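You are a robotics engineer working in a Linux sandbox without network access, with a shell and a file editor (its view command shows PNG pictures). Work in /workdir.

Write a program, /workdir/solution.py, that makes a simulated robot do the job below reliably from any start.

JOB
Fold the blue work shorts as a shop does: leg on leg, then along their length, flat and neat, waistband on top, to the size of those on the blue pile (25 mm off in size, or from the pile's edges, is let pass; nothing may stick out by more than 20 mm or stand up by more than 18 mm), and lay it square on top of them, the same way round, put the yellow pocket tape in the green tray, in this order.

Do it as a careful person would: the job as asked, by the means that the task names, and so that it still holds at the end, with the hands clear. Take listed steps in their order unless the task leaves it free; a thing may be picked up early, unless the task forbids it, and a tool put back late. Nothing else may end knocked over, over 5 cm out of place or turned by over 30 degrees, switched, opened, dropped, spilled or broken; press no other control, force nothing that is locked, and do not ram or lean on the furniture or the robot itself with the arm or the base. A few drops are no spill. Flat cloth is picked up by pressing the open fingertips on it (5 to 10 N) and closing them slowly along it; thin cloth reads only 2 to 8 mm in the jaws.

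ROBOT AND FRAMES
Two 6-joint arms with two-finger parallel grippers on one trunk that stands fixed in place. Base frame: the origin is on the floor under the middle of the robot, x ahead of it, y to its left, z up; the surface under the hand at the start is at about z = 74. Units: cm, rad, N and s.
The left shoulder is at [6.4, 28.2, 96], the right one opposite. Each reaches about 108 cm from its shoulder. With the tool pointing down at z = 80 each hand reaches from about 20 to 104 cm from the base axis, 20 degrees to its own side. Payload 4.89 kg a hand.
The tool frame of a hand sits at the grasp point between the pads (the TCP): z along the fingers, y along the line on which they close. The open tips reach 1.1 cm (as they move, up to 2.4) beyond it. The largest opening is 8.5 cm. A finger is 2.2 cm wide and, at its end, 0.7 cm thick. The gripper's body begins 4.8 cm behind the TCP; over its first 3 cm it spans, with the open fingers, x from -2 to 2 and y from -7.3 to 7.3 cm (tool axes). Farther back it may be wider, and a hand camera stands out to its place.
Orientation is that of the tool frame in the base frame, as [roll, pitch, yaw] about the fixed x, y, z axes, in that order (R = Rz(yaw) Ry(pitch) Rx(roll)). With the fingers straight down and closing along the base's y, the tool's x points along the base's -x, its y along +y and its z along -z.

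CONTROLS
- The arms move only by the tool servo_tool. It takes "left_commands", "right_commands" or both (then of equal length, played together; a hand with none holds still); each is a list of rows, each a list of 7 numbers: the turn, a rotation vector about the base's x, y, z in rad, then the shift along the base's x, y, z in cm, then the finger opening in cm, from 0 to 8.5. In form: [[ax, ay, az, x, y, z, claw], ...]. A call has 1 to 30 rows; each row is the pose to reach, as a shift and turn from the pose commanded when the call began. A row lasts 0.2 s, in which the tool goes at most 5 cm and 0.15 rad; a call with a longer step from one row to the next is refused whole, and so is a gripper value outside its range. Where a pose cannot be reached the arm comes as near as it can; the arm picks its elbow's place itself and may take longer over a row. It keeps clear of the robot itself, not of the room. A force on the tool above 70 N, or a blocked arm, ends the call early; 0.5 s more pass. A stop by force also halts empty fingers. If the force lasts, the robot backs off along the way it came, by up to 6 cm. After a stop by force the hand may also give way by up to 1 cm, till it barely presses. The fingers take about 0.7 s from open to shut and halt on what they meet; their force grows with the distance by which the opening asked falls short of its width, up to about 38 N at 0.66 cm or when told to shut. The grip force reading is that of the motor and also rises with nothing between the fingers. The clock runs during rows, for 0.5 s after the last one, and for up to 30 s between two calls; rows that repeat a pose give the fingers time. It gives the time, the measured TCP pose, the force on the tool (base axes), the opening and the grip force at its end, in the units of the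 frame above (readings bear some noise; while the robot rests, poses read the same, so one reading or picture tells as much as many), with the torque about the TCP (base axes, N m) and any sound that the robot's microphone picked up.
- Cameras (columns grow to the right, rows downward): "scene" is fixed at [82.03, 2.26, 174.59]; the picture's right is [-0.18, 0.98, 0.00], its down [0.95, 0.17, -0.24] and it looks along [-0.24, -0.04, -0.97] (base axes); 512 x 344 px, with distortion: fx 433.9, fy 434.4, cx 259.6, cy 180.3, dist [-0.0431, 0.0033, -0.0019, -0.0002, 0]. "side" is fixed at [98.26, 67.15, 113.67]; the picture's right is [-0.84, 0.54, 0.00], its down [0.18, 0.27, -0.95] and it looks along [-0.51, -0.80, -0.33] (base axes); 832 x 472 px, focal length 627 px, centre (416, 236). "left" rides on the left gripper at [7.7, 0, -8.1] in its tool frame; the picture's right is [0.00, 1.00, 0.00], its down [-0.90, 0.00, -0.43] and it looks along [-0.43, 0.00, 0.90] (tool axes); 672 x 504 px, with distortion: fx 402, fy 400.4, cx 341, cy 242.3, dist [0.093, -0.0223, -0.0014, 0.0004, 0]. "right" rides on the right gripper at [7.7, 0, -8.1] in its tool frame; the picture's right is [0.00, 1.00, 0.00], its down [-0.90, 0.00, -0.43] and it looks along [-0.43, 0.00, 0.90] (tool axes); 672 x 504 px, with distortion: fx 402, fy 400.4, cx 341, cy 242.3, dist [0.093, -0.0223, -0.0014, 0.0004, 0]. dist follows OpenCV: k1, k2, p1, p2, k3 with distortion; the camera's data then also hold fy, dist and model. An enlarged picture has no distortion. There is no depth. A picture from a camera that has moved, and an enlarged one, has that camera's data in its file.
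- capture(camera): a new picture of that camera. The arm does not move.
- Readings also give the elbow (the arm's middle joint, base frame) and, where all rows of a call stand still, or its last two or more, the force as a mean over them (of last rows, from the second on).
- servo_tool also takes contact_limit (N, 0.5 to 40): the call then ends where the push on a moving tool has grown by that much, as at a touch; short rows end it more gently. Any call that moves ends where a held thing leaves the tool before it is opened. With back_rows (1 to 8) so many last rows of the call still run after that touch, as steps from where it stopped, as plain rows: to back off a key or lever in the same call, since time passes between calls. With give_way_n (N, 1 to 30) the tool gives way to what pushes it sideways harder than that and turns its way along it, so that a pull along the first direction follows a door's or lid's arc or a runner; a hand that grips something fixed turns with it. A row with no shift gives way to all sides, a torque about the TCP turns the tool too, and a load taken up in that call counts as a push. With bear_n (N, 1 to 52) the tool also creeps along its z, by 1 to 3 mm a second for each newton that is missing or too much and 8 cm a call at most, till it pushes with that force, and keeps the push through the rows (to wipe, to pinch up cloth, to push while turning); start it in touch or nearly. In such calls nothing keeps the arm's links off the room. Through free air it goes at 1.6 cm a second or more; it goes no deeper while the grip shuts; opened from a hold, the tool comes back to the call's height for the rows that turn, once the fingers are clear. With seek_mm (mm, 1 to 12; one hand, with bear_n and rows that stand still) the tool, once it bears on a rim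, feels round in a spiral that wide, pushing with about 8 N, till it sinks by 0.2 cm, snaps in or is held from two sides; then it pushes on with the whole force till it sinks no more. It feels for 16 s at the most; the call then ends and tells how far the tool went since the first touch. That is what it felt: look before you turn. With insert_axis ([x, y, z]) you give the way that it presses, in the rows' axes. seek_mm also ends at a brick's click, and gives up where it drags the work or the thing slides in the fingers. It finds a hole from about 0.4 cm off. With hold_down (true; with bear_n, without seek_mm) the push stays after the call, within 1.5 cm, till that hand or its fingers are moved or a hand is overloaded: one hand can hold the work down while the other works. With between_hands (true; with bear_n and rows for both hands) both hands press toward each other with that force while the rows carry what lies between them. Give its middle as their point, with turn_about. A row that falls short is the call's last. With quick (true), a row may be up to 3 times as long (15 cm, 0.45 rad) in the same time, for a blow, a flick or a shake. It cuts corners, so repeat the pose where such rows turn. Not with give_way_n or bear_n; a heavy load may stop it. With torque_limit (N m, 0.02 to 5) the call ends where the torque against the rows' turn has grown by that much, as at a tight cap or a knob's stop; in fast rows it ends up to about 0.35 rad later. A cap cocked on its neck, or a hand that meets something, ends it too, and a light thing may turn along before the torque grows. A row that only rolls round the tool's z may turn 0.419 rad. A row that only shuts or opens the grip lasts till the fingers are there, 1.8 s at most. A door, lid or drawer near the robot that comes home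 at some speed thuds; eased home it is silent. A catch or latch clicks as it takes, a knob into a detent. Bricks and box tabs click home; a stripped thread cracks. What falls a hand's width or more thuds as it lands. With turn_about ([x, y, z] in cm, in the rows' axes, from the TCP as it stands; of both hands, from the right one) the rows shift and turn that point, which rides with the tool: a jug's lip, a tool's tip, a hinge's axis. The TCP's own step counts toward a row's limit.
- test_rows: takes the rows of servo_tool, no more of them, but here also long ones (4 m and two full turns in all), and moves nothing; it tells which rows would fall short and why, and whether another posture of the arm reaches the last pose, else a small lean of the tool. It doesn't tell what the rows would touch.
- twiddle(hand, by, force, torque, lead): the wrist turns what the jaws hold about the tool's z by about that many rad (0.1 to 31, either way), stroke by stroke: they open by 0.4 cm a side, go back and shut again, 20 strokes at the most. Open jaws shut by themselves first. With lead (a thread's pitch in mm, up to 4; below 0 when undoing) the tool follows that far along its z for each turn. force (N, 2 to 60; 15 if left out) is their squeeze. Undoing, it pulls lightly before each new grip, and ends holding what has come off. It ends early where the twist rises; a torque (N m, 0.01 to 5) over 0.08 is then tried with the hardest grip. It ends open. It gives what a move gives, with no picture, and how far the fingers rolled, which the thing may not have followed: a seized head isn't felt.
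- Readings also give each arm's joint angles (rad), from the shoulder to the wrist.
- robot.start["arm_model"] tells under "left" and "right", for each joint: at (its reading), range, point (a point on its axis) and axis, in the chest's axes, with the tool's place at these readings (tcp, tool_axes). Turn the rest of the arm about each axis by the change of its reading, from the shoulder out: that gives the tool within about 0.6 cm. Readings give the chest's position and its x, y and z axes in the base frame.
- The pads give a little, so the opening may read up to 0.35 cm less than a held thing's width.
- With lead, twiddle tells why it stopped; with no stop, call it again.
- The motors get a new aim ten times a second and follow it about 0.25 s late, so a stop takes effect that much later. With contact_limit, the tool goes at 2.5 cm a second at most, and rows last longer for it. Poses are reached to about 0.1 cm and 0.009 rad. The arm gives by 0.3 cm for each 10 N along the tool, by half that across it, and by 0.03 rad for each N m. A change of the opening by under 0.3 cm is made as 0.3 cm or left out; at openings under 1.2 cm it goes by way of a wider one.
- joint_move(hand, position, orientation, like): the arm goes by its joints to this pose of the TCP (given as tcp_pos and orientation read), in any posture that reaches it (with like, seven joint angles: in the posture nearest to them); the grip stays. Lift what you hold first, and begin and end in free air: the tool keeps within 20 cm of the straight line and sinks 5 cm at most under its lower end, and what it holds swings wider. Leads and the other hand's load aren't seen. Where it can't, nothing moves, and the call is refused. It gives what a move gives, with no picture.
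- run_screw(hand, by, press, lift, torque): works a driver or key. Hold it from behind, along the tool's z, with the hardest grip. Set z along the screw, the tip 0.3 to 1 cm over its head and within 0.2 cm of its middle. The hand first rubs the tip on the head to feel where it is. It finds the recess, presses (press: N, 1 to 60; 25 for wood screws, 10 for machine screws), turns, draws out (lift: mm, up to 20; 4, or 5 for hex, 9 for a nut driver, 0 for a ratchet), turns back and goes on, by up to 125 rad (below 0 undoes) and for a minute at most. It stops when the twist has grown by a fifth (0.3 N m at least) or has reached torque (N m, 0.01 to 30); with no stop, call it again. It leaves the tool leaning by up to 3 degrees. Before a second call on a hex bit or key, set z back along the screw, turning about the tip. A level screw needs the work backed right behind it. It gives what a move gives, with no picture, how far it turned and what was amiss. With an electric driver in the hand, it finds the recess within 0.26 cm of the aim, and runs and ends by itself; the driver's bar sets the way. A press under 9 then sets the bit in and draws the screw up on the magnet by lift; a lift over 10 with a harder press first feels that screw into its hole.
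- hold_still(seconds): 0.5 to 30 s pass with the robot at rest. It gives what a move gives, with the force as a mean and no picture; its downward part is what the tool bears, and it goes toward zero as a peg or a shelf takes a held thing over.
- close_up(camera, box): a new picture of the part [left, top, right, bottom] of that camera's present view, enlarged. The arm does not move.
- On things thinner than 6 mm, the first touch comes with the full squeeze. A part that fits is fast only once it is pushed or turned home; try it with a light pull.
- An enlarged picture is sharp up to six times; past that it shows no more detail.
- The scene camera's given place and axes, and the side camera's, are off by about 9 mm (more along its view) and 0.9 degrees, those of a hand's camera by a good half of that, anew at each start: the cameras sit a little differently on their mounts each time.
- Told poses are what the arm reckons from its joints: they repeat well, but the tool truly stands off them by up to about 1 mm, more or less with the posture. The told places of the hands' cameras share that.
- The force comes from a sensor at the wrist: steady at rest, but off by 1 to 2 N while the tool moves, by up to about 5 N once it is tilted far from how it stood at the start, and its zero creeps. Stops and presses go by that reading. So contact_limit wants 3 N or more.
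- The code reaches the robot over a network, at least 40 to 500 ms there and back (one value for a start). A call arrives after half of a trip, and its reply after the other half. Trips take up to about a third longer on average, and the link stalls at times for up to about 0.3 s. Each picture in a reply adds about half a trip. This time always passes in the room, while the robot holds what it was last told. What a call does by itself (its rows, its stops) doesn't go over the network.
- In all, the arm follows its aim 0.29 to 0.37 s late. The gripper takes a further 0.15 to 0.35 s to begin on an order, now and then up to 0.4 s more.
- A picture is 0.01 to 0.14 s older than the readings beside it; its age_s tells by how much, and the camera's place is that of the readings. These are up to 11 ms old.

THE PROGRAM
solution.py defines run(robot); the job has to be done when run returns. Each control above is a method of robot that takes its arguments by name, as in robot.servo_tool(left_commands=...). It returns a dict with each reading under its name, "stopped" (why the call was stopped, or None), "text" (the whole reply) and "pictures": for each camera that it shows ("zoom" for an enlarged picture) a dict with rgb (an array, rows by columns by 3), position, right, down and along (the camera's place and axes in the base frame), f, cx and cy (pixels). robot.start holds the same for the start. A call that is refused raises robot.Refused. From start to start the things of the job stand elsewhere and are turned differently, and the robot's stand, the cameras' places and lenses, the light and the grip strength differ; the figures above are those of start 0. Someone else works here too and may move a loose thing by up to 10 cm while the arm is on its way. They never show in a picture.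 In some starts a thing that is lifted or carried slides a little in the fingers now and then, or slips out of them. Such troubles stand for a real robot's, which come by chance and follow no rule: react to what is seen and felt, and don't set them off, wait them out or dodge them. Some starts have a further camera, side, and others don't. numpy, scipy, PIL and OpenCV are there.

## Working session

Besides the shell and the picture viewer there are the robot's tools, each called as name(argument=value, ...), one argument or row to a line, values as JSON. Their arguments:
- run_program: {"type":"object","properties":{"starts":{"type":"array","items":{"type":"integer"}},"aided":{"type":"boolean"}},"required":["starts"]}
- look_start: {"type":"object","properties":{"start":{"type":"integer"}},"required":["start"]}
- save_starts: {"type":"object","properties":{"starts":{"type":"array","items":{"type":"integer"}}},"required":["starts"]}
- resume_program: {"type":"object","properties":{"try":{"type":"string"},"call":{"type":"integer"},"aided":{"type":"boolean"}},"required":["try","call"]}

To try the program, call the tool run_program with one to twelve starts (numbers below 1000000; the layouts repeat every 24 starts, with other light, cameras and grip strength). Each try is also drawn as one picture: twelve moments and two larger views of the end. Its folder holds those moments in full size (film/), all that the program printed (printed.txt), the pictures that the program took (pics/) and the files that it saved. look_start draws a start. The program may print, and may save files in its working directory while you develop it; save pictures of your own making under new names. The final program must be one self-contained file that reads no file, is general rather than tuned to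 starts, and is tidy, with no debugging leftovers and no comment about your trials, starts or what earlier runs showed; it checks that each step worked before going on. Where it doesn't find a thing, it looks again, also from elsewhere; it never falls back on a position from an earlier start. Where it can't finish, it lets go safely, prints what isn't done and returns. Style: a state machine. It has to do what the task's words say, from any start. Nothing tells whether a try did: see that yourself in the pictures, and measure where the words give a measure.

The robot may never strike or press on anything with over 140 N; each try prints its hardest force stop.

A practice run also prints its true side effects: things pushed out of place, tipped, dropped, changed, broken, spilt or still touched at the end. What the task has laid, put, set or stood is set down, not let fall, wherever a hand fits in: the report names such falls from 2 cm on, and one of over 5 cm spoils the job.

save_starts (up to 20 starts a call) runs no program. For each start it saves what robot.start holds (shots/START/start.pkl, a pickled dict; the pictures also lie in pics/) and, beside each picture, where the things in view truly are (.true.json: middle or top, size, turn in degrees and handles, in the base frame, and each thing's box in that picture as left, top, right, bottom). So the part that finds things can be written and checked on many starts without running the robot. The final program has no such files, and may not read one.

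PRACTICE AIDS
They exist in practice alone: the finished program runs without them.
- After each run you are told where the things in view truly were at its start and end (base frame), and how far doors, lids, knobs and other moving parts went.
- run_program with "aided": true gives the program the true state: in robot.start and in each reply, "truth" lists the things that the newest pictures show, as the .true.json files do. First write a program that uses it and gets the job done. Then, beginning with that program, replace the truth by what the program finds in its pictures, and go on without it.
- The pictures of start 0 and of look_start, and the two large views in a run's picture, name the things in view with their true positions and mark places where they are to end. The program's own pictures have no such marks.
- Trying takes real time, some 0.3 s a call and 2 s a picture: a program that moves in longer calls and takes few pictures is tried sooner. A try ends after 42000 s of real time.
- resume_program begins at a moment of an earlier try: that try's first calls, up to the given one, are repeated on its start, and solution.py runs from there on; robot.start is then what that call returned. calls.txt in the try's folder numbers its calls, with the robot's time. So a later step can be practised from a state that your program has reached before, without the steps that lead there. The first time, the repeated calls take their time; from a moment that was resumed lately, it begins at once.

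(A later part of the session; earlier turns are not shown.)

run_program(
  starts=[353,357,342,347,354,338,350,339,359,355,343,337],
  aided=true,
)

```text
start 353: the program ran to its end; ended at 293 s after 139 calls; force stops 0; side effects: none; picture: runs/027_start353/film.png
truly, at the start (base frame, cm): blue work shorts middle [79.1, 6.2, 76.6], its own corners (two of the hem, then the upper outer ends) [[81.0, 14.0, 74.1], [83.8, -3.4, 74.1], [78.5, 7.2, 76.1], [81.4, 8.5, 76.8]], the middle of its top edge [82.4, 13.7, 76.4], 21% lying open; yellow pocket tape middle [65.0, 30.6, 75.4], turned 138.0 degrees; green tray top [55.5, -31.0, 74.4], turned -90.0 degrees; green tray middle [55.5, -31.0, 75.2], turned -90.0 degrees; folded blue work shorts middle [76.9, -26.6, 76.4], turned -79.0 degrees; folded blue work shorts middle [76.3, -26.2, 74.8], turned -82.0 degrees
truly, at the end (base frame, cm): blue work shorts middle [75.0, -24.3, 78.1], its own corners (two of the hem, then the upper outer ends) [[84.9, -38.9, 79.7], [84.7, -39.3, 78.2], [88.9, -27.4, 79.2], [90.7, -26.8, 77.5]], the middle of its top edge [88.0, -9.7, 78.0], 30% lying open; yellow pocket tape middle [55.4, -30.1, 75.8], turned -11.0 degrees; green tray top [55.5, -31.0, 74.4], turned -90.0 degrees; green tray middle [55.5, -31.0, 75.2], turned -90.0 degrees; folded blue work shorts middle [76.9, -26.6, 76.4], turned -79.0 degrees; folded blue work shorts middle [76.3, -26.2, 74.8], turned -82.0 degrees
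doubled FOLD C [0.4, 1.3, 74.2] W [-0.7, 18.2, 76.5] [-0.6, 18.6, 74.3] H [-47.2, 27.7, 75.2] [-47.6, 25.1, 77.1] top 78.3 box [[-45.
skew 1.5
FLING 1 STACK C [33.6, 0.9, 75.3] W [32.6, 17.8, 77.5] [32.7, 17.3, 74.4] H [26.5, 28.5, 76.4] [25.4, 27.7, 74.8] top 83.1 box [[8.4, 
STACK 1 SMOOTH C [27.6, 1.1, 78.4] W [25.6, 18.5, 80.2] [27.2, 18.1, 77.6] H [19.3, 29.1, 80.1] [19.1, 29.0, 78.6] top 80.8 box [[0.6, 
SMOOTH 1 CHECK_STACK C [27.7, 0.9, 78.0] W [25.3, 18.4, 79.2] [27.2, 18.2, 77.5] H [19.3, 29.0, 79.7] [19.0, 29.4, 78.2] top 80.1 box [[1.0, 
STOW_TAPE: stopped in row 8 (right hand): the held thing left the tool; the commanded pose is now the measured one
STOW_TAPE: stopped in row 4 (right hand): the held thing left the tool; the commanded pose is now the measured one
STOW_TAPE: stopped in row 5 (right hand): the held thing left the tool; the commanded pose is now the measured one
SURVEY CALIBRATE PARK_TAPE PARK_TAPE PARK_TAPE INSPECT LIFT_HEAP TAKE_TAIL SPREAD INSPECT REGRIP SPREAD INSPECT LEG_ON_LEG LAY_DOUBLED CHECK_LEGS FOLD FLING STACK SMOOTH CHECK_STACK STOW_TAPE STOW_TAPE STOW_TAPE STOW_TAPE CHECK_TAPE t 292

start 357: the program ran to its end; ended at 234 s after 102 calls; force stops 0; side effects: none; picture: runs/027_start357/film.png
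truly, at the start (base frame, cm): blue work shorts middle [60.2, 0.4, 76.6], its own corners (two of the hem, then the upper outer ends) [[65.4, 6.6, 74.1], [60.0, -10.2, 74.1], [60.1, 1.6, 76.1], [63.2, 1.5, 76.8]], the middle of its top edge [66.5, 5.7, 76.4], 21% lying open; yellow pocket tape middle [41.1, 24.2, 75.4], turned 30.0 degrees; green tray top [40.5, -41.0, 74.4], turned -90.0 degrees; folded blue work shorts middle [69.5, -34.7, 76.4], turned -89.0 degrees; folded blue work shorts middle [68.7, -35.0, 74.8], turned -91.0 degrees; green tray middle [40.5, -41.0, 75.2], turned -90.0 degrees
truly, at the end (base frame, cm): blue work shorts middle [68.2, -32.7, 78.1], its own corners (two of the hem, then the upper outer ends) [[77.0, -49.9, 78.5], [78.2, -46.5, 78.1], [81.5, -38.1, 79.2], [83.1, -37.5, 77.7]], the middle of its top edge [82.1, -20.1, 77.9], 31% lying open; yellow pocket tape middle [40.4, -40.9, 75.8], turned 31.0 degrees; green tray top [40.5, -41.0, 74.4], turned -90.0 degrees; green tray middle [40.5, -41.0, 75.2], turned -90.0 degrees; folded blue work shorts middle [69.5, -34.7, 76.4], turned -89.0 degrees; folded blue work shorts middle [68.7, -35.0, 74.8], turned -91.0 degrees
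doubled FOLD C [0.0, 2.1, 74.9] W [-1.2, 18.0, 76.9] [-0.2, 18.3, 74.6] H [-46.3, 31.1, 75.1] [-48.7, 26.9, 76.5] top 78.2 box [[-46.
skew -0.3
FLING 1 STACK C [32.4, 1.2, 75.1] W [32.3, 17.4, 78.0] [33.0, 17.5, 74.7] H [27.4, 30.0, 75.1] [27.7, 26.6, 74.7] top 82.8 box [[7.6, 
STACK 1 SMOOTH C [26.8, 1.6, 78.3] W [25.2, 18.1, 80.3] [27.1, 18.3, 78.0] H [20.8, 30.7, 78.5] [22.1, 27.4, 78.1] top 81.5 box [[0.4, 
SMOOTH 1 CHECK_STACK C [26.3, 1.0, 77.9] W [25.5, 19.0, 79.2] [27.1, 18.4, 77.7] H [20.8, 30.8, 78.5] [22.1, 27.4, 78.1] top 79.9 box [[0.4, 
SURVEY CALIBRATE PARK_TAPE PARK_TAPE INSPECT LIFT_HEAP TAKE_TAIL SPREAD INSPECT REGRIP SPREAD INSPECT LEG_ON_LEG LAY_DOUBLED CHECK_LEGS FOLD FLING STACK SMOOTH CHECK_STACK STOW_TAPE CHECK_TAPE t 234

start 342: the program ran to its end; ended at 652 s after 307 calls; force stops 3, the hardest at 70 N; side effects: none; picture: runs/027_start342/film.png
truly, at the start (base frame, cm): blue work shorts middle [46.7, 5.8, 76.6], its own corners (two of the hem, then the upper outer ends) [[48.0, 13.7, 74.1], [52.0, -3.4, 74.1], [46.0, 6.7, 76.1], [48.8, 8.2, 76.8]], the middle of its top edge [49.4, 13.5, 76.4], 21% lying open; yellow pocket tape middle [48.3, 32.2, 75.4], turned -77.0 degrees; green tray top [30.5, -31.0, 74.4], turned -90.0 degrees; folded blue work shorts middle [58.4, -33.7, 76.4], turned -78.0 degrees; folded blue work shorts middle [57.9, -33.2, 74.8], turned -81.0 degrees
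truly, at the end (base frame, cm): blue work shorts middle [56.7, 27.8, 77.0], its own corners (two of the hem, then the upper outer ends) [[46.6, 28.1, 75.3], [49.8, 26.8, 74.1], [49.9, 15.8, 76.9], [48.4, 17.8, 74.4]], the middle of its top edge [61.6, 17.0, 76.8], 14% lying open; yellow pocket tape middle [37.0, -47.4, 75.4], turned 106.0 degrees; green tray top [30.5, -31.0, 74.4], turned -90.0 degrees; folded blue work shorts middle [57.9, -33.8, 76.4], turned -79.0 degrees; folded blue work shorts middle [57.9, -33.2, 74.8], turned -81.0 degrees; green tray middle [30.5, -31.0, 75.2], turned -90.0 degrees
PARK_TAPE: the tape is not in the fingers
PARK_TAPE: an arm fell short
doubled FOLD C [0.0, 1.0, 74.5] W [-1.4, 18.4, 76.8] [-0.4, 18.5, 74.5] H [-40.7, 27.7, 74.1] [-48.1, 27.3, 76.0] top 78.0 box [[-46.
skew 0.1
FLING 1 STACK C [32.2, 0.9, 75.2] W [31.8, 18.0, 77.3] [32.2, 18.6, 74.5] H [24.3, 29.1, 75.3] [26.6, 25.1, 75.1] top 82.9 box [[8.4, 
STACK: an arm fell short
STACK: an arm fell short
STACK: an arm fell short
TAKE_TAIL: stopped in row 5 (right hand): the force on the tool passed its limit at 70 N (the readings are from after the stop) (hand on the other arm); the commanded pose is now the measured one
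TAKE_TAIL: stopped in row 5 (right hand): the force on the tool passed its limit at 70 N (the readings are from after the stop); the commanded pose is now the measured one
doubled FOLD C [-0.2, 1.6, 75.8] W [-1.6, 18.7, 76.8] [0.2, 17.6, 74.5] H [-42.8, 24.7, 74.5] [-48.8, 27.7, 75.3] top 77.1 box [[-46.
skew 1.5
FLING 1 FLING C [32.5, 1.4, 75.7] W [31.9, 17.9, 77.6] [33.1, 17.3, 74.7] H [23.2, 29.5, 77.9] [26.0, 28.6, 75.2] top 82.6 box [[8.8, 
FLING 2 FLING C [32.5, 1.7, 75.8] W [32.0, 18.1, 77.4] [33.3, 17.5, 74.7] H [23.5, 29.9, 77.3] [26.0, 28.5, 75.1] top 82.5 box [[8.9, 
FLING 3 STACK C [32.6, 1.5, 75.8] W [32.1, 18.0, 77.4] [33.4, 17.4, 74.7] H [23.4, 29.9, 76.7] [26.0, 28.4, 75.0] top 82.5 box [[8.8, 
STACK: an arm fell short
STACK: an arm fell short
STACK: an arm fell short
TAKE_TAIL: stopped in row 5 (left hand): the force on the tool passed its limit at 70 N (the readings are from after the stop) (hand on the other arm); the commanded pose is now the measured one
time cap
Not done: fold the shorts and lay them on the pile
Not done: put the tape in the tray
SURVEY CALIBRATE PARK_TAPE PARK_TAPE PARK_TAPE PARK_TAPE PARK_TAPE INSPECT LIFT_HEAP TAKE_TAIL SPREAD INSPECT REGRIP SPREAD INSPECT LEG_ON_LEG LAY_DOUBLED CHECK_LEGS FOLD FLING STACK STACK STACK FREE_A_HAND TAKE_TAIL SPREAD INSPECT LIFT_HEAP TAKE_TAIL TAKE_TAIL TAKE_TAIL SPREAD INSPECT LIFT_HEAP TAKE_TAIL SPREAD INSPECT REGRIP SPREAD INSPECT REGRIP SPREAD INSPECT LEG_ON_LEG LAY_DOUBLED CHECK_LEGS FOLD FLING FLING FLING STACK STACK STACK FREE_A_HAND TAKE_TAIL SPREAD INSPECT LIFT_HEAP TAKE_TAIL TAKE_TAIL SPREAD t 652

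start 347: the program ran to its end; ended at 254 s after 120 calls; force stops 0; side effects: none; picture: runs/027_start347/film.png
truly, at the start (base frame, cm): blue work shorts middle [58.1, 1.4, 76.6], its own corners (two of the hem, then the upper outer ends) [[62.0, 8.4, 74.1], [59.9, -9.1, 74.1], [57.8, 2.5, 76.1], [60.9, 3.0, 76.8]], the middle of its top edge [63.3, 7.7, 76.4], 21% lying open; yellow pocket tape middle [53.1, 22.7, 75.4], turned -170.0 degrees; green tray top [40.5, -41.0, 74.4], turned -90.0 degrees; folded blue work shorts middle [65.3, -42.7, 76.4], turned -85.0 degrees; green tray middle [40.5, -41.0, 75.2], turned -90.0 degrees; folded blue work shorts middle [64.6, -42.6, 74.8], turned -87.0 degrees
truly, at the end (base frame, cm): blue work shorts middle [64.0, -41.4, 78.2], its own corners (two of the hem, then the upper outer ends) [[72.5, -52.8, 77.9], [73.5, -55.6, 78.9], [78.1, -44.7, 79.0], [78.1, -46.8, 77.8]], the middle of its top edge [76.9, -29.4, 77.6], 29% lying open; yellow pocket tape middle [40.2, -40.5, 75.8], turned -77.0 degrees; green tray top [40.5, -40.6, 74.4], turned -90.0 degrees; green tray middle [40.5, -40.6, 75.2], turned -90.0 degrees; folded blue work shorts middle [65.3, -42.7, 76.4], turned -85.0 degrees; folded blue work shorts middle [64.6, -42.6, 74.8], turned -87.0 degrees
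PARK_TAPE: the tape is not in the fingers
doubled FOLD C [-1.1, 1.8, 74.4] W [-0.7, 17.1, 76.4] [-1.2, 18.8, 74.3] H [-43.8, 26.8, 76.0] [-46.0, 30.4, 75.7] top 77.8 box [[-46
skew -0.3
FLING 1 STACK C [31.7, 2.9, 74.5] W [32.5, 17.0, 77.1] [31.1, 20.1, 74.3] H [25.4, 25.3, 75.2] [26.3, 28.3, 75.1] top 82.8 box [[7.3, 
STACK 1 SMOOTH C [26.1, 3.2, 77.6] W [25.7, 17.8, 79.9] [25.7, 20.6, 77.9] H [19.5, 26.1, 77.9] [20.5, 28.9, 78.9] top 80.8 box [[0.6, 
SMOOTH 1 CHECK_STACK C [26.1, 3.2, 77.6] W [26.0, 18.5, 79.0] [25.8, 20.6, 77.8] H [19.7, 26.1, 77.9] [20.4, 29.0, 78.9] top 80.1 box [[1.5, 
STOW_TAPE: stopped in row 5 (right hand): the held thing left the tool; the commanded pose is now the measured one
SURVEY CALIBRATE PARK_TAPE PARK_TAPE PARK_TAPE INSPECT LIFT_HEAP TAKE_TAIL SPREAD INSPECT REGRIP SPREAD INSPECT LEG_ON_LEG LAY_DOUBLED CHECK_LEGS FOLD FLING STACK SMOOTH CHECK_STACK STOW_TAPE STOW_TAPE CHECK_TAPE t 254

start 354: the program ran to its end; ended at 227 s after 106 calls; force stops 0; side effects: none; picture: runs/027_start354/film.png
truly, at the start (base frame, cm): blue work shorts middle [75.4, 16.9, 76.6], its own corners (two of the hem, then the upper outer ends) [[79.0, 24.1, 74.1], [77.8, 6.6, 74.1], [75.1, 18.0, 76.1], [78.1, 18.6, 76.8]], the middle of its top edge [80.3, 23.5, 76.4], 21% lying open; yellow pocket tape middle [76.2, 41.4, 75.4], turned 150.0 degrees; green tray top [60.5, -26.0, 74.4], turned -90.0 degrees; green tray middle [60.5, -26.0, 75.2], turned -90.0 degrees; folded blue work shorts middle [84.9, -21.8, 76.4], turned -102.0 degrees; folded blue work shorts middle [84.8, -20.8, 74.8], turned -105.0 degrees
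truly, at the end (base frame, cm): blue work shorts middle [83.9, -19.8, 78.1], its own corners (two of the hem, then the upper outer ends) [[86.1, -37.0, 77.9], [88.4, -34.1, 77.7], [95.5, -26.8, 79.1], [97.4, -28.3, 77.7]], the middle of its top edge [101.2, -10.9, 77.5], 31% lying open; yellow pocket tape middle [60.2, -25.8, 75.8], turned -161.0 degrees; green tray top [60.5, -26.0, 74.4], turned -90.0 degrees; green tray middle [60.5, -26.0, 75.2], turned -90.0 degrees; folded blue work shorts middle [85.0, -21.8, 76.4], turned -102.0 degrees; folded blue work shorts middle [84.8, -20.8, 74.8], turned -105.0 degrees
doubled FOLD C [0.4, 1.0, 74.2] W [-1.5, 17.5, 77.2] [-0.0, 18.1, 74.5] H [-45.2, 28.3, 75.1] [-47.4, 25.7, 74.6] top 78.3 box [[-46.
skew 0.4
FLING 1 STACK C [33.1, 0.7, 74.5] W [32.3, 16.7, 77.8] [33.3, 18.1, 74.6] H [25.9, 28.7, 75.3] [26.9, 25.2, 75.1] top 82.7 box [[8.8, 
STACK 1 SMOOTH C [27.1, 1.1, 77.7] W [25.1, 17.3, 80.4] [27.3, 18.8, 77.9] H [19.1, 29.2, 78.3] [20.4, 26.0, 78.6] top 81.3 box [[-0.4,
SMOOTH 1 CHECK_STACK C [27.1, 1.1, 77.5] W [24.9, 17.8, 79.1] [27.1, 18.9, 77.7] H [17.9, 29.8, 77.9] [19.6, 26.5, 77.7] top 79.7 box [[1.1, 
SURVEY CALIBRATE PARK_TAPE PARK_TAPE PARK_TAPE INSPECT LIFT_HEAP TAKE_TAIL SPREAD INSPECT REGRIP SPREAD INSPECT LEG_ON_LEG LAY_DOUBLED CHECK_LEGS FOLD FLING STACK SMOOTH CHECK_STACK STOW_TAPE CHECK_TAPE t 227

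start 338: the program ran to its end; ended at 580 s after 314 calls; force stops 0; side effects: none; picture: runs/027_start338/film.png
truly, at the start (base frame, cm): blue work shorts middle [91.5, 17.5, 76.6], its own corners (two of the hem, then the upper outer ends) [[93.6, 25.3, 74.1], [95.9, 7.8, 74.1], [90.9, 18.5, 76.1], [93.8, 19.7, 76.8]], the middle of its top edge [94.9, 24.9, 76.4], 21% lying open; yellow pocket tape middle [86.3, 52.1, 75.4], turned -92.0 degrees; green tray top [70.5, -26.0, 74.4], turned -90.0 degrees; green tray middle [70.5, -26.0, 75.2], turned -90.0 degrees
truly, at the end (base frame, cm): blue work shorts middle [74.9, 20.2, 73.2], its own corners (two of the hem, then the upper outer ends) [[62.6, 7.5, 63.2], [57.1, 9.6, 60.8], [94.3, 12.8, 76.7], [97.2, 15.3, 75.0]], the middle of its top edge [96.7, 27.7, 75.5], 36% lying open; yellow pocket tape middle [70.9, -42.2, 75.4], turned -73.0 degrees; green tray top [70.5, -26.1, 74.4], turned -90.0 degrees
PARK_TAPE: stopped in row 7 (right hand): the held thing left the tool; the commanded pose is now the measured one
LAY_DOUBLED: an arm fell short
LAY_DOUBLED: an arm fell short
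LAY_DOUBLED: an arm fell short
LAY_DOUBLED: an arm fell short
LAY_DOUBLED: an arm fell short
LAY_DOUBLED: an arm fell short
LAY_DOUBLED: an arm fell short
LAY_DOUBLED: an arm fell short
LAY_DOUBLED: an arm fell short
TAKE_TAIL: an arm fell short
TAKE_TAIL: an arm fell short
time cap
Not done: fold the shorts and lay them on the pile
Not done: put the tape in the tray
SURVEY CALIBRATE PARK_TAPE PARK_TAPE PARK_TAPE PARK_TAPE INSPECT LIFT_HEAP TAKE_TAIL SPREAD INSPECT REGRIP SPREAD INSPECT LEG_ON_LEG LAY_DOUBLED LAY_DOUBLED LAY_DOUBLED FREE_A_HAND TAKE_TAIL SPREAD INSPECT LIFT_HEAP TAKE_TAIL SPREAD INSPECT REGRIP SPREAD INSPECT LEG_ON_LEG LAY_DOUBLED LAY_DOUBLED LAY_DOUBLED FREE_A_HAND TAKE_TAIL SPREAD INSPECT REGRIP SPREAD INSPECT LEG_ON_LEG LAY_DOUBLED LAY_DOUBLED LAY_DOUBLED FREE_A_HAND TAKE_TAIL TAKE_TAIL TAKE_TAIL t 580

start 350: the program ran to its end; ended at 303 s after 133 calls; force stops 0; side effects: none; picture: runs/027_start350/film.png
truly, at the start (base frame, cm): blue work shorts middle [90.3, 14.0, 76.6], its own corners (two of the hem, then the upper outer ends) [[89.7, 22.1, 74.1], [97.6, 6.3, 74.1], [89.4, 14.8, 76.1], [91.7, 16.9, 76.8]], the middle of its top edge [91.1, 22.2, 76.4], 21% lying open; yellow pocket tape middle [62.9, 45.3, 75.4], turned 145.0 degrees; green tray top [65.5, -26.0, 74.4], turned -90.0 degrees; green tray middle [65.5, -26.0, 75.2], turned -90.0 degrees; folded blue work shorts middle [94.9, -23.6, 76.4], turned -87.0 degrees; folded blue work shorts middle [94.2, -23.7, 74.8], turned -90.0 degrees
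truly, at the end (base frame, cm): blue work shorts middle [93.1, -21.3, 78.1], its own corners (two of the hem, then the upper outer ends) [[103.0, -34.6, 79.1], [102.3, -37.1, 78.9], [107.3, -26.8, 78.6], [107.6, -24.4, 77.3]], the middle of its top edge [107.3, -9.0, 79.1], 31% lying open; yellow pocket tape middle [65.5, -26.0, 75.8], turned 22.0 degrees; green tray top [65.5, -26.2, 74.4], turned -90.0 degrees; green tray middle [65.5, -26.2, 75.2], turned -90.0 degrees; folded blue work shorts middle [94.9, -23.6, 76.4], turned -87.0 degrees; folded blue work shorts middle [94.2, -23.7, 74.8], turned -90.0 degrees
PARK_TAPE: stopped in row 7 (left hand): the held thing left the tool; the commanded pose is now the measured one
PARK_TAPE: stopped in row 6 (right hand): the held thing left the tool; the commanded pose is now the measured one
PARK_TAPE: stopped in row 5 (right hand): the held thing left the tool; the commanded pose is now the measured one
doubled FOLD C [0.0, 1.4, 76.2] W [0.1, 18.3, 76.9] [-0.1, 16.3, 74.2] H [-47.3, 26.9, 74.1] [-46.0, 31.3, 75.1] top 77.8 box [[-45.1
skew -0.2
FLING 1 STACK C [33.6, 2.3, 77.5] W [33.3, 18.3, 77.2] [32.3, 16.4, 74.3] H [28.4, 26.2, 76.7] [27.0, 28.1, 74.7] top 82.5 box [[8.1, 
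STACK 1 SMOOTH C [26.9, 2.4, 79.4] W [26.1, 19.2, 80.2] [26.6, 17.0, 77.5] H [21.1, 27.0, 79.3] [20.5, 29.2, 78.9] top 80.8 box [[0.2, 
SMOOTH 1 CHECK_STACK C [26.8, 1.5, 79.1] W [26.0, 19.3, 78.6] [26.4, 16.9, 77.3] H [21.3, 26.9, 79.1] [20.5, 29.3, 78.9] top 80.4 box [[0.2, 
SURVEY CALIBRATE PARK_TAPE PARK_TAPE PARK_TAPE PARK_TAPE PARK_TAPE PARK_TAPE INSPECT LIFT_HEAP TAKE_TAIL SPREAD INSPECT REGRIP SPREAD INSPECT LEG_ON_LEG LAY_DOUBLED CHECK_LEGS FOLD FLING STACK SMOOTH CHECK_STACK STOW_TAPE CHECK_TAPE t 302

start 339: the program ran to its end; ended at 221 s after 106 calls; force stops 0; side effects: none; picture: runs/027_start339/film.png
truly, at the start (base frame, cm): blue work shorts middle [76.5, -0.6, 76.6], its own corners (two of the hem, then the upper outer ends) [[80.3, 6.5, 74.1], [78.5, -11.1, 74.1], [76.2, 0.5, 76.1], [79.3, 1.0, 76.8]], the middle of its top edge [81.5, 5.8, 76.4], 21% lying open; yellow pocket tape middle [70.3, 31.2, 75.4], turned 158.0 degrees; green tray top [55.5, -36.0, 74.4], turned -90.0 degrees; green tray middle [55.5, -36.0, 75.2], turned -90.0 degrees; folded blue work shorts middle [85.7, -34.5, 76.4], turned -90.0 degrees; folded blue work shorts middle [84.9, -34.6, 74.8], turned -93.0 degrees
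truly, at the end (base frame, cm): blue work shorts middle [84.5, -32.8, 78.1], its own corners (two of the hem, then the upper outer ends) [[89.0, -50.7, 77.7], [92.6, -48.1, 77.3], [97.1, -37.8, 79.4], [99.3, -37.7, 77.8]], the middle of its top edge [99.1, -20.2, 77.9], 31% lying open; yellow pocket tape middle [55.4, -36.0, 75.8], turned -162.0 degrees; green tray top [55.5, -36.0, 74.4], turned -90.0 degrees; green tray middle [55.5, -36.0, 75.2], turned -90.0 degrees; folded blue work shorts middle [85.7, -34.5, 76.4], turned -90.0 degrees; folded blue work shorts middle [84.9, -34.6, 74.8], turned -93.0 degrees
doubled FOLD C [-0.1, 0.6, 74.7] W [-1.4, 18.0, 77.5] [-0.0, 17.8, 74.6] H [-43.9, 30.4, 75.4] [-47.9, 26.3, 76.8] top 78.4 box [[-46
skew 0.2
FLING 1 STACK C [32.8, 0.7, 75.2] W [32.2, 17.7, 78.3] [33.3, 17.5, 74.7] H [23.7, 30.3, 75.1] [25.7, 25.4, 74.1] top 82.6 box [[7.9, 
STACK 1 SMOOTH C [26.8, 1.2, 78.2] W [25.1, 18.5, 80.4] [27.6, 18.5, 78.0] H [17.0, 31.4, 77.8] [20.6, 28.6, 77.4] top 81.0 box [[1.1, 
SMOOTH 1 CHECK_STACK C [27.0, 1.1, 77.9] W [25.2, 18.7, 79.4] [27.4, 18.6, 77.8] H [17.1, 31.7, 77.7] [20.7, 29.0, 77.3] top 80.1 box [[1.1, 
SURVEY CALIBRATE PARK_TAPE PARK_TAPE PARK_TAPE INSPECT LIFT_HEAP TAKE_TAIL SPREAD INSPECT REGRIP SPREAD INSPECT LEG_ON_LEG LAY_DOUBLED CHECK_LEGS FOLD FLING STACK SMOOTH CHECK_STACK STOW_TAPE CHECK_TAPE t 221

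start 359: the program ran to its end; ended at 388 s after 171 calls; force stops 0; side effects: none; picture: runs/027_start359/film.png
truly, at the start (base frame, cm): blue work shorts middle [89.9, -2.8, 76.6], its own corners (two of the hem, then the upper outer ends) [[94.7, 3.7, 74.1], [90.5, -13.4, 74.1], [89.8, -1.7, 76.1], [92.9, -1.6, 76.8]], the middle of its top edge [95.8, 2.9, 76.4], 21% lying open; yellow pocket tape middle [77.0, 24.3, 75.4], turned 86.0 degrees; green tray top [65.5, -41.0, 74.4], turned -90.0 degrees; green tray middle [65.5, -41.0, 75.2], turned -90.0 degrees; folded blue work shorts middle [91.0, -40.9, 76.4], turned -66.0 degrees; folded blue work shorts middle [89.3, -39.7, 74.8], turned -69.0 degrees
truly, at the end (base frame, cm): blue work shorts middle [88.4, -38.8, 78.2], its own corners (two of the hem, then the upper outer ends) [[101.7, -51.4, 78.4], [99.7, -48.2, 77.6], [102.8, -38.3, 79.1], [104.6, -36.9, 78.4]], the middle of its top edge [97.7, -22.6, 78.3], 31% lying open; yellow pocket tape middle [65.4, -41.0, 75.8], turned 58.0 degrees; green tray top [65.5, -41.0, 74.4], turned -90.0 degrees; green tray middle [65.5, -41.0, 75.2], turned -90.0 degrees; folded blue work shorts middle [91.0, -40.9, 76.4], turned -66.0 degrees; folded blue work shorts middle [89.3, -39.7, 74.8], turned -69.0 degrees
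PARK_TAPE: stopped in row 5 (right hand): the held thing left the tool; the commanded pose is now the measured one
REGRIP: stopped in row 3 (left hand): the held thing left the tool; the commanded pose is now the measured one
doubled FOLD C [0.5, 1.5, 75.0] W [-2.0, 17.1, 76.2] [0.6, 16.9, 75.1] H [-43.7, 28.8, 74.1] [-48.6, 25.6, 76.9] top 77.9 box [[-45.9
skew 0.5
FLING 1 STACK C [33.1, 1.2, 75.2] W [32.2, 16.8, 76.6] [33.4, 16.8, 74.9] H [25.7, 27.7, 75.7] [26.0, 24.7, 75.6] top 82.9 box [[7.7, 
STACK 1 SMOOTH C [27.2, 1.8, 78.4] W [25.3, 17.3, 79.9] [27.6, 17.5, 78.6] H [19.2, 29.0, 78.4] [20.3, 25.7, 78.4] top 80.9 box [[0.7, 
SMOOTH 1 CHECK_STACK C [27.2, 1.7, 78.3] W [25.5, 18.1, 79.1] [27.7, 17.5, 78.4] H [19.2, 29.7, 78.4] [18.7, 25.9, 77.6] top 80.0 box [[0.7, 
SURVEY CALIBRATE PARK_TAPE PARK_TAPE PARK_TAPE PARK_TAPE INSPECT LIFT_HEAP TAKE_TAIL SPREAD INSPECT REGRIP TAKE_TAIL SPREAD INSPECT REGRIP SPREAD INSPECT REGRIP SPREAD INSPECT REGRIP SPREAD INSPECT REGRIP LIFT_HEAP TAKE_TAIL SPREAD INSPECT LEG_ON_LEG LAY_DOUBLED CHECK_LEGS FOLD FLING STACK SMOOTH CHECK_STACK STOW_TAPE CHECK_TAPE t 387

start 355: the program ran to its end; ended at 492 s after 207 calls; force stops 0; side effects: none; picture: runs/027_start355/film.png
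truly, at the start (base frame, cm): blue work shorts middle [75.6, 7.8, 76.6], its own corners (two of the hem, then the upper outer ends) [[78.6, 15.3, 74.1], [78.8, -2.3, 74.1], [75.2, 8.9, 76.1], [78.2, 9.8, 76.8]], the middle of its top edge [79.9, 14.8, 76.4], 21% lying open; yellow pocket tape middle [70.5, 32.5, 75.4], turned -96.0 degrees; green tray top [55.5, -36.0, 74.4], turned -90.0 degrees; green tray middle [55.5, -36.0, 75.2], turned -90.0 degrees; folded blue work shorts middle [85.0, -36.7, 76.4], turned -106.0 degrees; folded blue work shorts middle [85.1, -35.5, 74.8], turned -109.0 degrees
truly, at the end (base frame, cm): blue work shorts middle [84.6, -34.1, 78.2], its own corners (two of the hem, then the upper outer ends) [[83.3, -49.2, 77.4], [86.3, -51.5, 77.7], [99.2, -41.9, 77.0], [98.1, -43.8, 79.4]], the middle of its top edge [103.5, -25.6, 79.6], 33% lying open; yellow pocket tape middle [55.6, -36.0, 75.8], turned -116.0 degrees; green tray top [55.5, -36.0, 74.4], turned -90.0 degrees; green tray middle [55.5, -36.0, 75.2], turned -90.0 degrees; folded blue work shorts middle [85.0, -36.7, 76.4], turned -106.0 degrees; folded blue work shorts middle [85.1, -35.5, 74.8], turned -109.0 degrees
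doubled INSPECT C [-0.7, 0.2, 75.0] W [0.9, 18.5, 75.2] [-1.0, 17.1, 74.2] H [-46.9, 27.4, 74.6] [-44.9, 32.6, 75.4] top 77.0 box [[-45.
doubled FOLD C [-0.5, 0.1, 76.5] W [-1.2, 18.5, 74.1] [-0.2, 17.9, 76.0] H [-45.3, 31.2, 74.9] [-48.6, 27.7, 74.7] top 76.9 box [[-46
skew -0.5
FLING 1 STACK C [32.3, 0.0, 75.8] W [30.7, 18.4, 74.1] [32.8, 18.0, 75.2] H [22.7, 29.1, 74.5] [28.4, 25.4, 75.0] top 82.5 box [[9.7, 
STACK 1 SMOOTH C [26.7, 1.5, 80.4] W [26.1, 19.3, 77.4] [26.3, 19.1, 79.6] H [19.5, 29.7, 79.3] [23.2, 26.5, 78.3] top 80.5 box [[0.4, 
SMOOTH 1 CHECK_STACK C [26.8, 1.0, 79.2] W [26.0, 19.2, 77.4] [26.5, 19.6, 79.0] H [19.5, 29.4, 79.3] [23.2, 26.5, 78.1] top 79.8 box [[0.4, 
CHECK_STACK: the shorts stick out over the pile
doubled FOLD C [1.2, 0.6, 75.9] W [-4.2, 18.1, 74.1] [-3.4, 18.9, 75.6] H [-44.3, 28.2, 76.8] [-44.7, 29.6, 74.2] top 80.0 box [[-42.
skew 0.7
FLING 1 STACK C [33.3, -1.8, 75.6] W [32.1, 15.1, 74.1] [34.6, 16.9, 75.7] H [16.8, 27.0, 77.4] [21.3, 28.0, 77.3] top 82.9 box [[7.8,
STACK 1 SMOOTH C [27.9, 0.1, 79.9] W [28.7, 16.8, 77.5] [27.7, 18.3, 80.9] H [15.3, 28.2, 77.7] [18.8, 29.1, 78.3] top 80.9 box [[0.4, 
SMOOTH 1 CHECK_STACK C [28.0, -0.1, 79.6] W [28.6, 16.7, 77.0] [28.1, 18.8, 79.4] H [15.5, 28.3, 77.4] [19.0, 29.6, 77.7] top 80.0 box [[0.3,
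SURVEY CALIBRATE PARK_TAPE PARK_TAPE PARK_TAPE INSPECT LIFT_HEAP TAKE_TAIL SPREAD INSPECT REGRIP SPREAD INSPECT LEG_ON_LEG LAY_DOUBLED CHECK_LEGS INSPECT LIFT_HEAP TAKE_TAIL SPREAD INSPECT LEG_ON_LEG LAY_DOUBLED CHECK_LEGS FOLD FLING STACK SMOOTH CHECK_STACK UNSTACK TAKE_TAIL SPREAD INSPECT REGRIP SPREAD INSPECT LEG_ON_LEG LAY_DOUBLED CHECK_LEGS FOLD FLING STACK SMOOTH CHECK_STACK STOW_TAPE CHECK_TAPE t 492

start 343: the program ran to its end; ended at 252 s after 110 calls; force stops 0; side effects: none; picture: runs/027_start343/film.png
truly, at the start (base frame, cm): blue work shorts middle [84.2, 0.5, 76.6], its own corners (two of the hem, then the upper outer ends) [[90.3, 5.8, 74.1], [82.4, -10.0, 74.1], [84.3, 1.7, 76.1], [87.4, 1.0, 76.8]], the middle of its top edge [91.3, 4.7, 76.4], 21% lying open; yellow pocket tape middle [89.7, 21.2, 75.4], turned -101.0 degrees; green tray top [42.1, -15.2, 74.4], turned -135.0 degrees; folded blue work shorts middle [59.6, -32.2, 76.4], turned -124.0 degrees; green tray middle [42.1, -15.2, 75.2], turned -135.0 degrees; folded blue work shorts middle [59.6, -31.5, 74.8], turned -126.0 degrees
truly, at the end (base frame, cm): blue work shorts middle [59.7, -30.0, 78.1], its own corners (two of the hem, then the upper outer ends) [[57.0, -47.4, 79.1], [55.4, -48.6, 77.6], [67.7, -42.0, 79.4], [68.3, -41.9, 77.5]], the middle of its top edge [78.0, -29.5, 77.7], 31% lying open; yellow pocket tape middle [42.1, -14.7, 75.8], turned -160.0 degrees; green tray top [42.1, -15.2, 74.4], turned -135.0 degrees; green tray middle [42.1, -15.2, 75.2], turned -135.0 degrees; folded blue work shorts middle [59.3, -31.9, 76.4], turned -123.0 degrees; folded blue work shorts middle [59.6, -31.5, 74.8], turned -126.0 degrees
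doubled FOLD C [-0.1, 2.2, 75.0] W [-0.8, 18.0, 76.6] [-0.5, 17.1, 74.2] H [-43.4, 27.5, 69.8] [-46.7, 29.7, 72.8] top 77.5 box [[-46
skew 0.9
FLING 1 STACK C [32.5, 2.4, 74.5] W [32.5, 18.5, 77.0] [31.5, 17.8, 74.4] H [27.1, 28.9, 75.5] [25.2, 29.7, 74.2] top 82.6 box [[8.5, 
STACK 1 SMOOTH C [27.1, 3.0, 78.1] W [25.5, 18.9, 80.2] [26.1, 18.5, 77.6] H [20.0, 29.7, 79.3] [19.2, 31.1, 77.5] top 80.8 box [[1.0, 
SMOOTH 1 CHECK_STACK C [27.1, 2.8, 77.7] W [25.6, 18.9, 79.4] [26.0, 18.5, 77.5] H [19.8, 29.4, 79.1] [19.1, 31.3, 77.6] top 80.0 box [[1.3, 
SURVEY CALIBRATE PARK_TAPE PARK_TAPE INSPECT LIFT_HEAP TAKE_TAIL SPREAD INSPECT REGRIP SPREAD INSPECT LEG_ON_LEG LAY_DOUBLED CHECK_LEGS FOLD FLING STACK SMOOTH CHECK_STACK STOW_TAPE CHECK_TAPE t 251

start 337: the program ran to its end; ended at 281 s after 153 calls; force stops 0; side effects: pocket tray was pushed out of place; picture: runs/027_start337/film.png
truly, at the start (base frame, cm): blue work shorts middle [76.9, -0.4, 76.6], its own corners (two of the hem, then the upper outer ends) [[79.4, 7.3, 74.1], [80.6, -10.3, 74.1], [76.3, 0.7, 76.1], [79.3, 1.7, 76.8]], the middle of its top edge [80.8, 6.9, 76.4], 21% lying open; yellow pocket tape middle [72.4, 29.3, 75.4], turned -17.0 degrees; green tray top [60.5, -41.0, 74.4], turned -90.0 degrees; green tray middle [60.5, -41.0, 75.2], turned -90.0 degrees; folded blue work shorts middle [87.7, -41.4, 76.4], turned -101.0 degrees; folded blue work shorts middle [87.4, -40.4, 74.8], turned -104.0 degrees
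truly, at the end (base frame, cm): blue work shorts middle [86.4, -38.4, 78.2], its own corners (two of the hem, then the upper outer ends) [[93.1, -55.5, 77.8], [87.7, -54.7, 77.4], [100.0, -46.1, 79.0], [100.1, -44.4, 77.3]], the middle of its top edge [103.4, -29.4, 78.2], 33% lying open; yellow pocket tape middle [62.5, -57.3, 75.8], turned -112.0 degrees; green tray top [62.2, -61.7, 74.4], turned -78.0 degrees
PARK_TAPE: stopped in row 7 (right hand): the held thing left the tool; the commanded pose is now the measured one
doubled FOLD C [-0.8, 2.5, 75.0] W [-0.3, 16.3, 76.3] [-1.4, 17.8, 74.5] H [-48.5, 27.0, 75.0] [-45.7, 29.9, 75.2] top 77.9 box [[-46
skew 0.5
FLING 1 FLING C [29.6, 0.5, 76.8] W [31.5, 15.6, 77.1] [28.7, 15.6, 75.6] H [24.1, 27.5, 76.4] [17.3, 28.4, 77.4] top 83.3 box [[6.7, 
FLING 2 FLING C [27.9, -0.2, 77.4] W [30.1, 15.6, 79.2] [27.9, 15.1, 77.0] H [22.3, 27.9, 77.6] [15.9, 28.4, 77.4] top 83.5 box [[6.0,
FLING 3 STACK C [28.4, -0.1, 77.2] W [30.3, 15.7, 79.0] [28.3, 15.1, 76.7] H [22.9, 27.9, 77.3] [16.5, 28.2, 77.4] top 83.5 box [[5.9,
STACK 3 SMOOTH C [26.8, 0.8, 78.3] W [26.5, 17.1, 81.0] [26.7, 16.1, 77.6] H [22.1, 28.1, 77.9] [16.4, 28.4, 77.4] top 81.4 box [[1.2, 
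SMOOTH 3 CHECK_STACK C [26.7, 0.6, 78.2] W [26.8, 17.6, 79.0] [26.6, 15.9, 77.3] H [22.0, 28.2, 77.8] [16.5, 28.5, 77.4] top 80.3 box [[0.9, 
STOW_TAPE: the tray is not in view
STOW_TAPE: the tray is not in view
STOW_TAPE: the tray is not in view
STOW_TAPE: the tray is not in view
STOW_TAPE: the tray is not in view
STOW_TAPE: the tray is not in view
STOW_TAPE: the tray is not in view
Not done: put the tape in the tray
SURVEY CALIBRATE PARK_TAPE PARK_TAPE PARK_TAPE PARK_TAPE INSPECT LIFT_HEAP TAKE_TAIL SPREAD INSPECT REGRIP SPREAD INSPECT LEG_ON_LEG LAY_DOUBLED CHECK_LEGS FOLD FLING FLING FLING STACK SMOOTH CHECK_STACK STOW_TAPE STOW_TAPE STOW_TAPE STOW_TAPE STOW_TAPE STOW_TAPE STOW_TAPE t 281
```

```bash
cd /workdir/runs; cat ../dev/dbg.py | head -90; grep -n -i "short\|meet\|reach" 027_start342/log.txt | cut -c1-420 | head -30
```

```text
import time, pickle, traceback
np.set_printoptions(precision=1, suppress=True, linewidth=220, legacy='1.25')
T0 = time.time()
LOG = open('log.txt', 'w')
def log(*a): print(*a, file=LOG, flush=True)
def r1(v): return np.round(np.array(v, float), 1).tolist()
HEAPS = {0: (87.1, 3.3), 1: (76.9, -0.4), 2: (91.5, 17.5), 3: (76.5, -0.6), 4: (77.9, 15.9), 5: (88.6, 5.3), 6: (46.7, 5.7), 7: (84.2, 0.5), 8: (84.7, -3.9), 9: (77.6, -0.5), 10: (81.2, -0.4), 11: (58.1, 1.4), 12: (78.3, 5.8), 13: (81.3, 4.2), 14: (90.3, 14.0), 15: (74.2, 2.3), 16: (74.3, 0.9), 17: (79.1, 6.2), 18: (75.4, 16.9), 19: (75.6, 7.8), 20: (86.5, 16.5), 21: (60.2, 0.4), 22: (84.6, 5.6), 23: (89.9, -2.8)}
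class Spy:
    """dev only: logs every call"""
    def __init__(s, robot):
        s.r = robot; s.start = {'arm_model': {h: {'point': [[6.0, 42.0 * SIDE[h], 0.0]]} for h in HANDS}, 'chest position': [0, 0, 96.0], **robot.start}; s.Refused = robot.Refused; s.n = 0; s.last = robot.start; s.truth = robot.start.get('truth'); s.tag = ''; s.known = None; s.body = None
    def shorts(s):
        for t in s.truth or []:
            if 'own_corners' in t: s.known = t
        return s.known
    def __getattr__(s, name):
        def call(**kw):
            r = getattr(s.r, name)(**kw); s.n += 1
            s.truth = r.get('truth', s.truth)
            if name == 'capture':
                p = dict(r['pictures'][kw['camera']]); l = s.last
                p['state'] = {k: v for k, v in l.items() if k.startswith(('left_', 'right_'))}; p['truth'] = s.truth; p['camera'] = kw['camera']; p['tag'] = s.tag
                p['mounting'] = s.body.mounting.get(kw['camera'], np.zeros(6))
                p['rgb'] = cv2.imencode('.png', p['rgb'], [cv2.IMWRITE_PNG_COMPRESSION, 1])[1]
                pickle.dump(p, open('cap%03d.pkl' % s.n, 'wb'))
                log('  #%d capture %s %s' % (s.n, kw['camera'], s.tag))
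            elif 'left_tcp_pos' in r:
                s.last = r
                n = len(kw.get('left_commands', kw.get('right_commands', [])))
                log('  #%d rows %d wall %.0f t %.1f' % (s.n, n, time.time() - T0, r['time']), (r['stopped'] or '')[:110],
                    *['%s %s F%s o%.2f' % (h[0].upper(), np.array(r[h + '_tcp_pos']), np.array(r[h + '_wrist_force']), r[h + '_opening']) for h in HANDS if h + '_commands' in kw])
                for line in r['text'].split('\n'):
                    if any(w in line for w in ('out of reach', 'short by', 'sound', 'heard', 'slip', 'left the')): log('     !', line[:220])
                t = s.shorts()
                if t: log('       own', t['own_corners'], 'neck', t['neck'], 'top', t['top_z'], 'open', t['lies_open'])
            return r
        return call
def gaze(eye, target):
    sight = unit(target - eye); y = unit(np.cross(UP, sight)); z = turn(y, 15.5) @ sight
    rot = np.column_stack([np.cross(y, z), y, z]); return Pose(eye - rot @ Body.CAMERA, rot, WIDE)
class Logged(Job):
    CAP = 270.0
    def __init__(s, robot):
        s.spy = Spy(robot); super().__init__(s.spy); s.spy.body = s.body; t = s.spy.shorts()
        s.layout = robot.layout if type(robot).__name__ == 'Mock' else t and min(HEAPS, key=lambda n: dist(HEAPS[n], t['centre'][:2]))
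        s.trail = []
    def tag(s, t): s.spy.tag = t; log('==', t)
    def snap(s, *cams):
        for c in cams:
            try: s.body.capture(c)
            except s.spy.Refused: pass
    def own(s, frame):
        t = s.spy.shorts()
        if not t: return ''
        f = lambda q: r1([*frame.local(q[:2]), q[2]])
        return 'C %s W %s %s H %s %s top %s box %s' % (f(t['neck']), *[f(t['own_corners'][k]) for k in (2, 3, 0, 1)], t['top_z'], [f(q)[:2] for q in t.get('corners', [])])
    def step(s, state):
        s.tag(state.name); s.trail.append(state.name)
        if s.spy.last['time'] > s.CAP and state not in (State.CHECK_STACK, State.STOW_TAPE, State.CHECK_TAPE): print('time cap'); return State.GIVE_UP
        try: nxt = super().step(state)
        except (Trouble, s.spy.Refused) as e: log('TROUBLE', repr(e)[:300]); s.tag('trouble'); s.snap('scene', 'side'); raise
        sc = s.scene
        if state is State.CALIBRATE:
            log('mount', {h: np.round(m, 2).tolist() for h, m in s.body.mounting.items()}, 'pile', sc.pile.origin, sc.pile.yaw, 'tray', sc.tray.origin, sc.tray.yaw, 'tape', sc.tape.origin, 'table', sc.table.middle, sc.table.yaw, sc.table.half)
            log([t for t in s.spy.truth or [] if 'own_corners' not in t])
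        if state is State.INSPECT and s.shorts: log('area', s.shorts.area, 'seam', s.seam and (s.seam[0].origin, s.seam[0].yaw, s.seam[1], dist(s.seam[0].origin, s.seam[1]), r1(s.shorts.widths(s.seam[0])), 'band', s.shorts.band(s.seam[0])), 'lay', s.lay and (s.lay.frame.origin, s.lay.frame.yaw, s.lay.ends, s.shorts.notch(*s.lay.ends)))
        if state in (State.LAY_DOUBLED, State.CHECK_LEGS) and s.doubled: log('doubled', s.doubled.origin, s.doubled.yaw, s.own(s.doubled), 'twist', s.hands.twist)
        if state is State.CHECK_LEGS and s.shorts:
            shape = s.doubled.place(HALF_SHORTS); log('lacks', s.shorts.lacks(shape, sc.table), 'beyond', s.shorts.beyond(shape), 'pile', sc.pile.origin, sc.pile.yaw); s.snap('side')
        return nxt
    def run(s):
        try: super().run()
        except Exception: log(traceback.format_exc()); print(traceback.format_exc()[-700:]); s.snap('scene', 'side', 'left', 'right')
        print(' '.join(s.trail), 't %.0f' % s.spy.last['time'])
def restore(s, mount, pile, tray, tape, table):
    s.body.mounting.update({h: np.array(m) for h, m in mount.items()}); sc = s.scene
    sc.pile, sc.tray, sc.tape = Frame(*pile), Frame(*tray), Frame(tape, 0.0)
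    t = sc.table = Table.__new__(Table); t.middle, t.yaw, t.half = np.array(table[0]), table[1], np.array(table[2])
    t.inward = direction(t.yaw); t.across = left_of(t.inward); t.mask = t.clearance(Grid.XY) > 0.0
    for h in HANDS:
        if s.body.opening(h) > 1.6: s.body.aim[h] = s.body.aim[h]._replace(grip=min(s.body.opening(h), WIDE))
R36 = ({'left': [0.17, -0.08, -0.0, 0.07, 0.23, -0.05], 'right': [-0.17, 0.27, 0.29, 0.32, 0.29, 0.09]}, ([73.3, -18.2], -17.3), ([55.4, -35.9], 90.0), [52.9, -21.4], ([78.4, -6.4], 0.0, [30.8, 54.8]))
20:[{'name': 'yellow pocket tape', 'centre': [48.3, 32.2, 75.4], 'size': [5.0, 4.8, 2.8], 'yaw': -77.0, 'tilt': 0, 'foot_top_z': [74.0, 76.8]}, {'name': 'green tray', 'top': [30.5, -31.0, 74.4], 'size': [13.0, 7.6], 'yaw': -90.0}, {'name': 'green tray', 'centre': [30.5, -31.0, 75.2], 'size': [14.0, 8.5, 2.4], 'yaw': -90.0, 'tilt': 0, 'foot_top_z': [74.0, 76.4]}, {'name': 'folded blue work shorts', 'centre': [58.4, -3
48:     ! left hand out of reach, approached as far as the arm can: row 2 (row 2: the arm would meet the other arm; short by 1.5 cm and 0.0 rad)
50:TROUBLE Trouble('an arm fell short')
212:     ! left hand out of reach, approached as far as the arm can: row 2 (row 2: the arm would meet the other arm; short by 0.7 cm and 0.017 rad)
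214:TROUBLE Trouble('an arm fell short')
220:     ! left hand out of reach, approached as far as the arm can: row 1 (row 1: the arm would meet the other arm; short by 0.6 cm and 0.017 rad)
222:TROUBLE Trouble('an arm fell short')
228:     ! left hand out of reach, approached as far as the arm can: row 1 (row 1: the arm would meet the other arm; short by 0.6 cm and 0.017 rad)
230:TROUBLE Trouble('an arm fell short')
294:     ! right hand out of reach, approached as far as the arm can: row 4 (row 4: the arm would meet the other arm; short by 2.3 cm and 0.052 rad)
318:     ! right hand out of reach, approached as far as the arm can: row 4 (row 4: the arm would meet the other arm; short by 2.3 cm and 0.052 rad)
519:     ! left hand out of reach, approached as far as the arm can: row 2 (row 2: the arm would meet the other arm; short by 0.8 cm and 0.017 rad)
521:TROUBLE Trouble('an arm fell short')
527:     ! left hand out of reach, approached as far as the arm can: row 1 (row 1: the arm would meet the other arm; short by 0.7 cm and 0.017 rad)
529:TROUBLE Trouble('an arm fell short')
535:     ! left hand out of reach, approached as far as the arm can: row 1 (row 1: the arm would meet the other arm; short by 0.7 cm and 0.017 rad)
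537:TROUBLE Trouble('an arm fell short')
545:     ! left hand out of reach, approached as far as the arm can: row 1 (row 1: the arm would meet the other arm; short by 1.1 cm and 0.0 rad)
604:     ! right hand out of reach, approached as far as the arm can: row 4 (row 4: the arm would meet the other arm; short by 2.4 cm and 0.052 rad)
```

```bash
cd /workdir/runs; grep -n -i "short of\|fell short\|meet\|reach" 027_start338/log.txt | cut -c1-420 | head -20; ls 027_start338 | grep -v cap; head -c 1500 027_start338/calls.txt
```

```text
150:     ! left hand out of reach, approached as far as the arm can: row 22 (row 22: the arm would meet the other arm; short by 0.5 cm and 0.017 rad)
152:TROUBLE Trouble('an arm fell short')
166:     ! left hand out of reach, approached as far as the arm can: row 22 (row 22: the arm would meet the other arm; short by 0.6 cm and 0.017 rad)
168:TROUBLE Trouble('an arm fell short')
182:     ! left hand out of reach, approached as far as the arm can: row 22 (row 22: the arm would meet the other arm; short by 0.5 cm and 0.017 rad)
184:TROUBLE Trouble('an arm fell short')
192:     ! right hand out of reach, approached as far as the arm can: row 1 (row 1: the arm would meet the other arm; short by 1.6 cm and 0.0 rad)
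302:     ! left hand out of reach, approached as far as the arm can: row 22 (row 22: the arm would meet the other arm; short by 1.3 cm and 0.035 rad)
303:     ! right hand out of reach, approached as far as the arm can: row 22 (row 22: the arm would meet the other arm; short by 0.2 cm and 0.122 rad)
305:TROUBLE Trouble('an arm fell short')
319:     ! left hand out of reach, approached as far as the arm can: row 22 (row 22: the arm would meet the other arm; short by 0.5 cm and 0.017 rad)
321:TROUBLE Trouble('an arm fell short')
335:     ! left hand out of reach, approached as far as the arm can: row 22 (row 22: the arm would meet the other arm; short by 1.3 cm and 0.035 rad)
336:     ! right hand out of reach, approached as far as the arm can: row 22 (row 22: the arm would meet the other arm; short by 0.2 cm and 0.122 rad)
338:TROUBLE Trouble('an arm fell short')
346:     ! right hand out of reach, approached as far as the arm can: row 1 (row 1: the arm would meet the other arm; short by 2.0 cm and 0.0 rad)
424:     ! left hand out of reach, approached as far as the arm can: row 23 (row 23: the arm would meet the other arm; short by 1.2 cm and 0.035 rad)
425:     ! right hand out of reach, approached as far as the arm can: row 23 (row 23: the arm would meet the other arm; short by 0.3 cm and 0.105 rad)
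427:TROUBLE Trouble('an arm fell short')
441:     ! left hand out of reach, approached as far as the arm can: row 23 (row 23: the arm would meet the other arm; short by 1.2 cm and 0.035 rad)
calls.txt
film
film.png
log.txt
pics
printed.txt
solution.py
1 1.9 s servo_tool
2 2.0 s capture
3 2.2 s capture
4 3.9 s servo_tool
5 4.0 s capture
6 4.2 s capture
7 8.5 s servo_tool
8 8.6 s capture
9 8.8 s capture
10 11.4 s servo_tool
11 11.5 s capture
12 11.7 s capture
13 16.5 s servo_tool
14 16.6 s capture
15 19.1 s servo_tool
16 21.7 s servo_tool
17 23.3 s servo_tool
18 28.2 s servo_tool
19 30.1 s servo_tool
20 32.1 s servo_tool
21 34.8 s servo_tool
22 34.9 s capture
23 36.9 s servo_tool
24 39.5 s servo_tool
25 41.3 s servo_tool
26 43.3 s servo_tool
27 43.5 s capture
28 43.6 s capture
29 46.4 s servo_tool
30 46.5 s capture
31 48.4 s servo_tool
32 51.1 s servo_tool
33 53.1 s servo_tool
34 55.7 s servo_tool
35 57.6 s servo_tool
36 59.6 s servo_tool
37 61.9 s servo_tool
38 62.0 s capture
39 62.3 s capture
40 65.9 s servo_tool
41 70.0 s servo_tool
42 71.2 s servo_tool
43 78.4 s servo_tool
44 80.8 s servo_tool
45 80.9 s capture
46 83.5 s servo_tool
47 86.9 s servo_tool
48 88.1 s servo_tool
49 92.3 s servo_tool
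50 94.4 s servo_tool
51 99.2 s servo_tool
52 101.5 s servo_tool
53 103.7 s servo_tool
54 103.8 s capture
55 104.0 s capture
56 108.1 s servo_tool
57 111.5 s servo_tool
58 113.4 s servo_tool
59 117.8 s servo_tool
60 120.5 s servo_tool
61 125.3 s servo_tool
62 127.5 s servo_tool
63 129.9 s servo_tool
64 130.0 s capture
65 130.3 s capture
66 134.7 s servo_tool
67 138.9 s servo_tool
68 140.8 s servo_tool
69 144.8 s servo_tool
70 144.9 s capture
71 145.2 s capture
72 150.1 s servo_tool
73 150.2 s capture
74 150.5 s capture
75 155.8 s se
```

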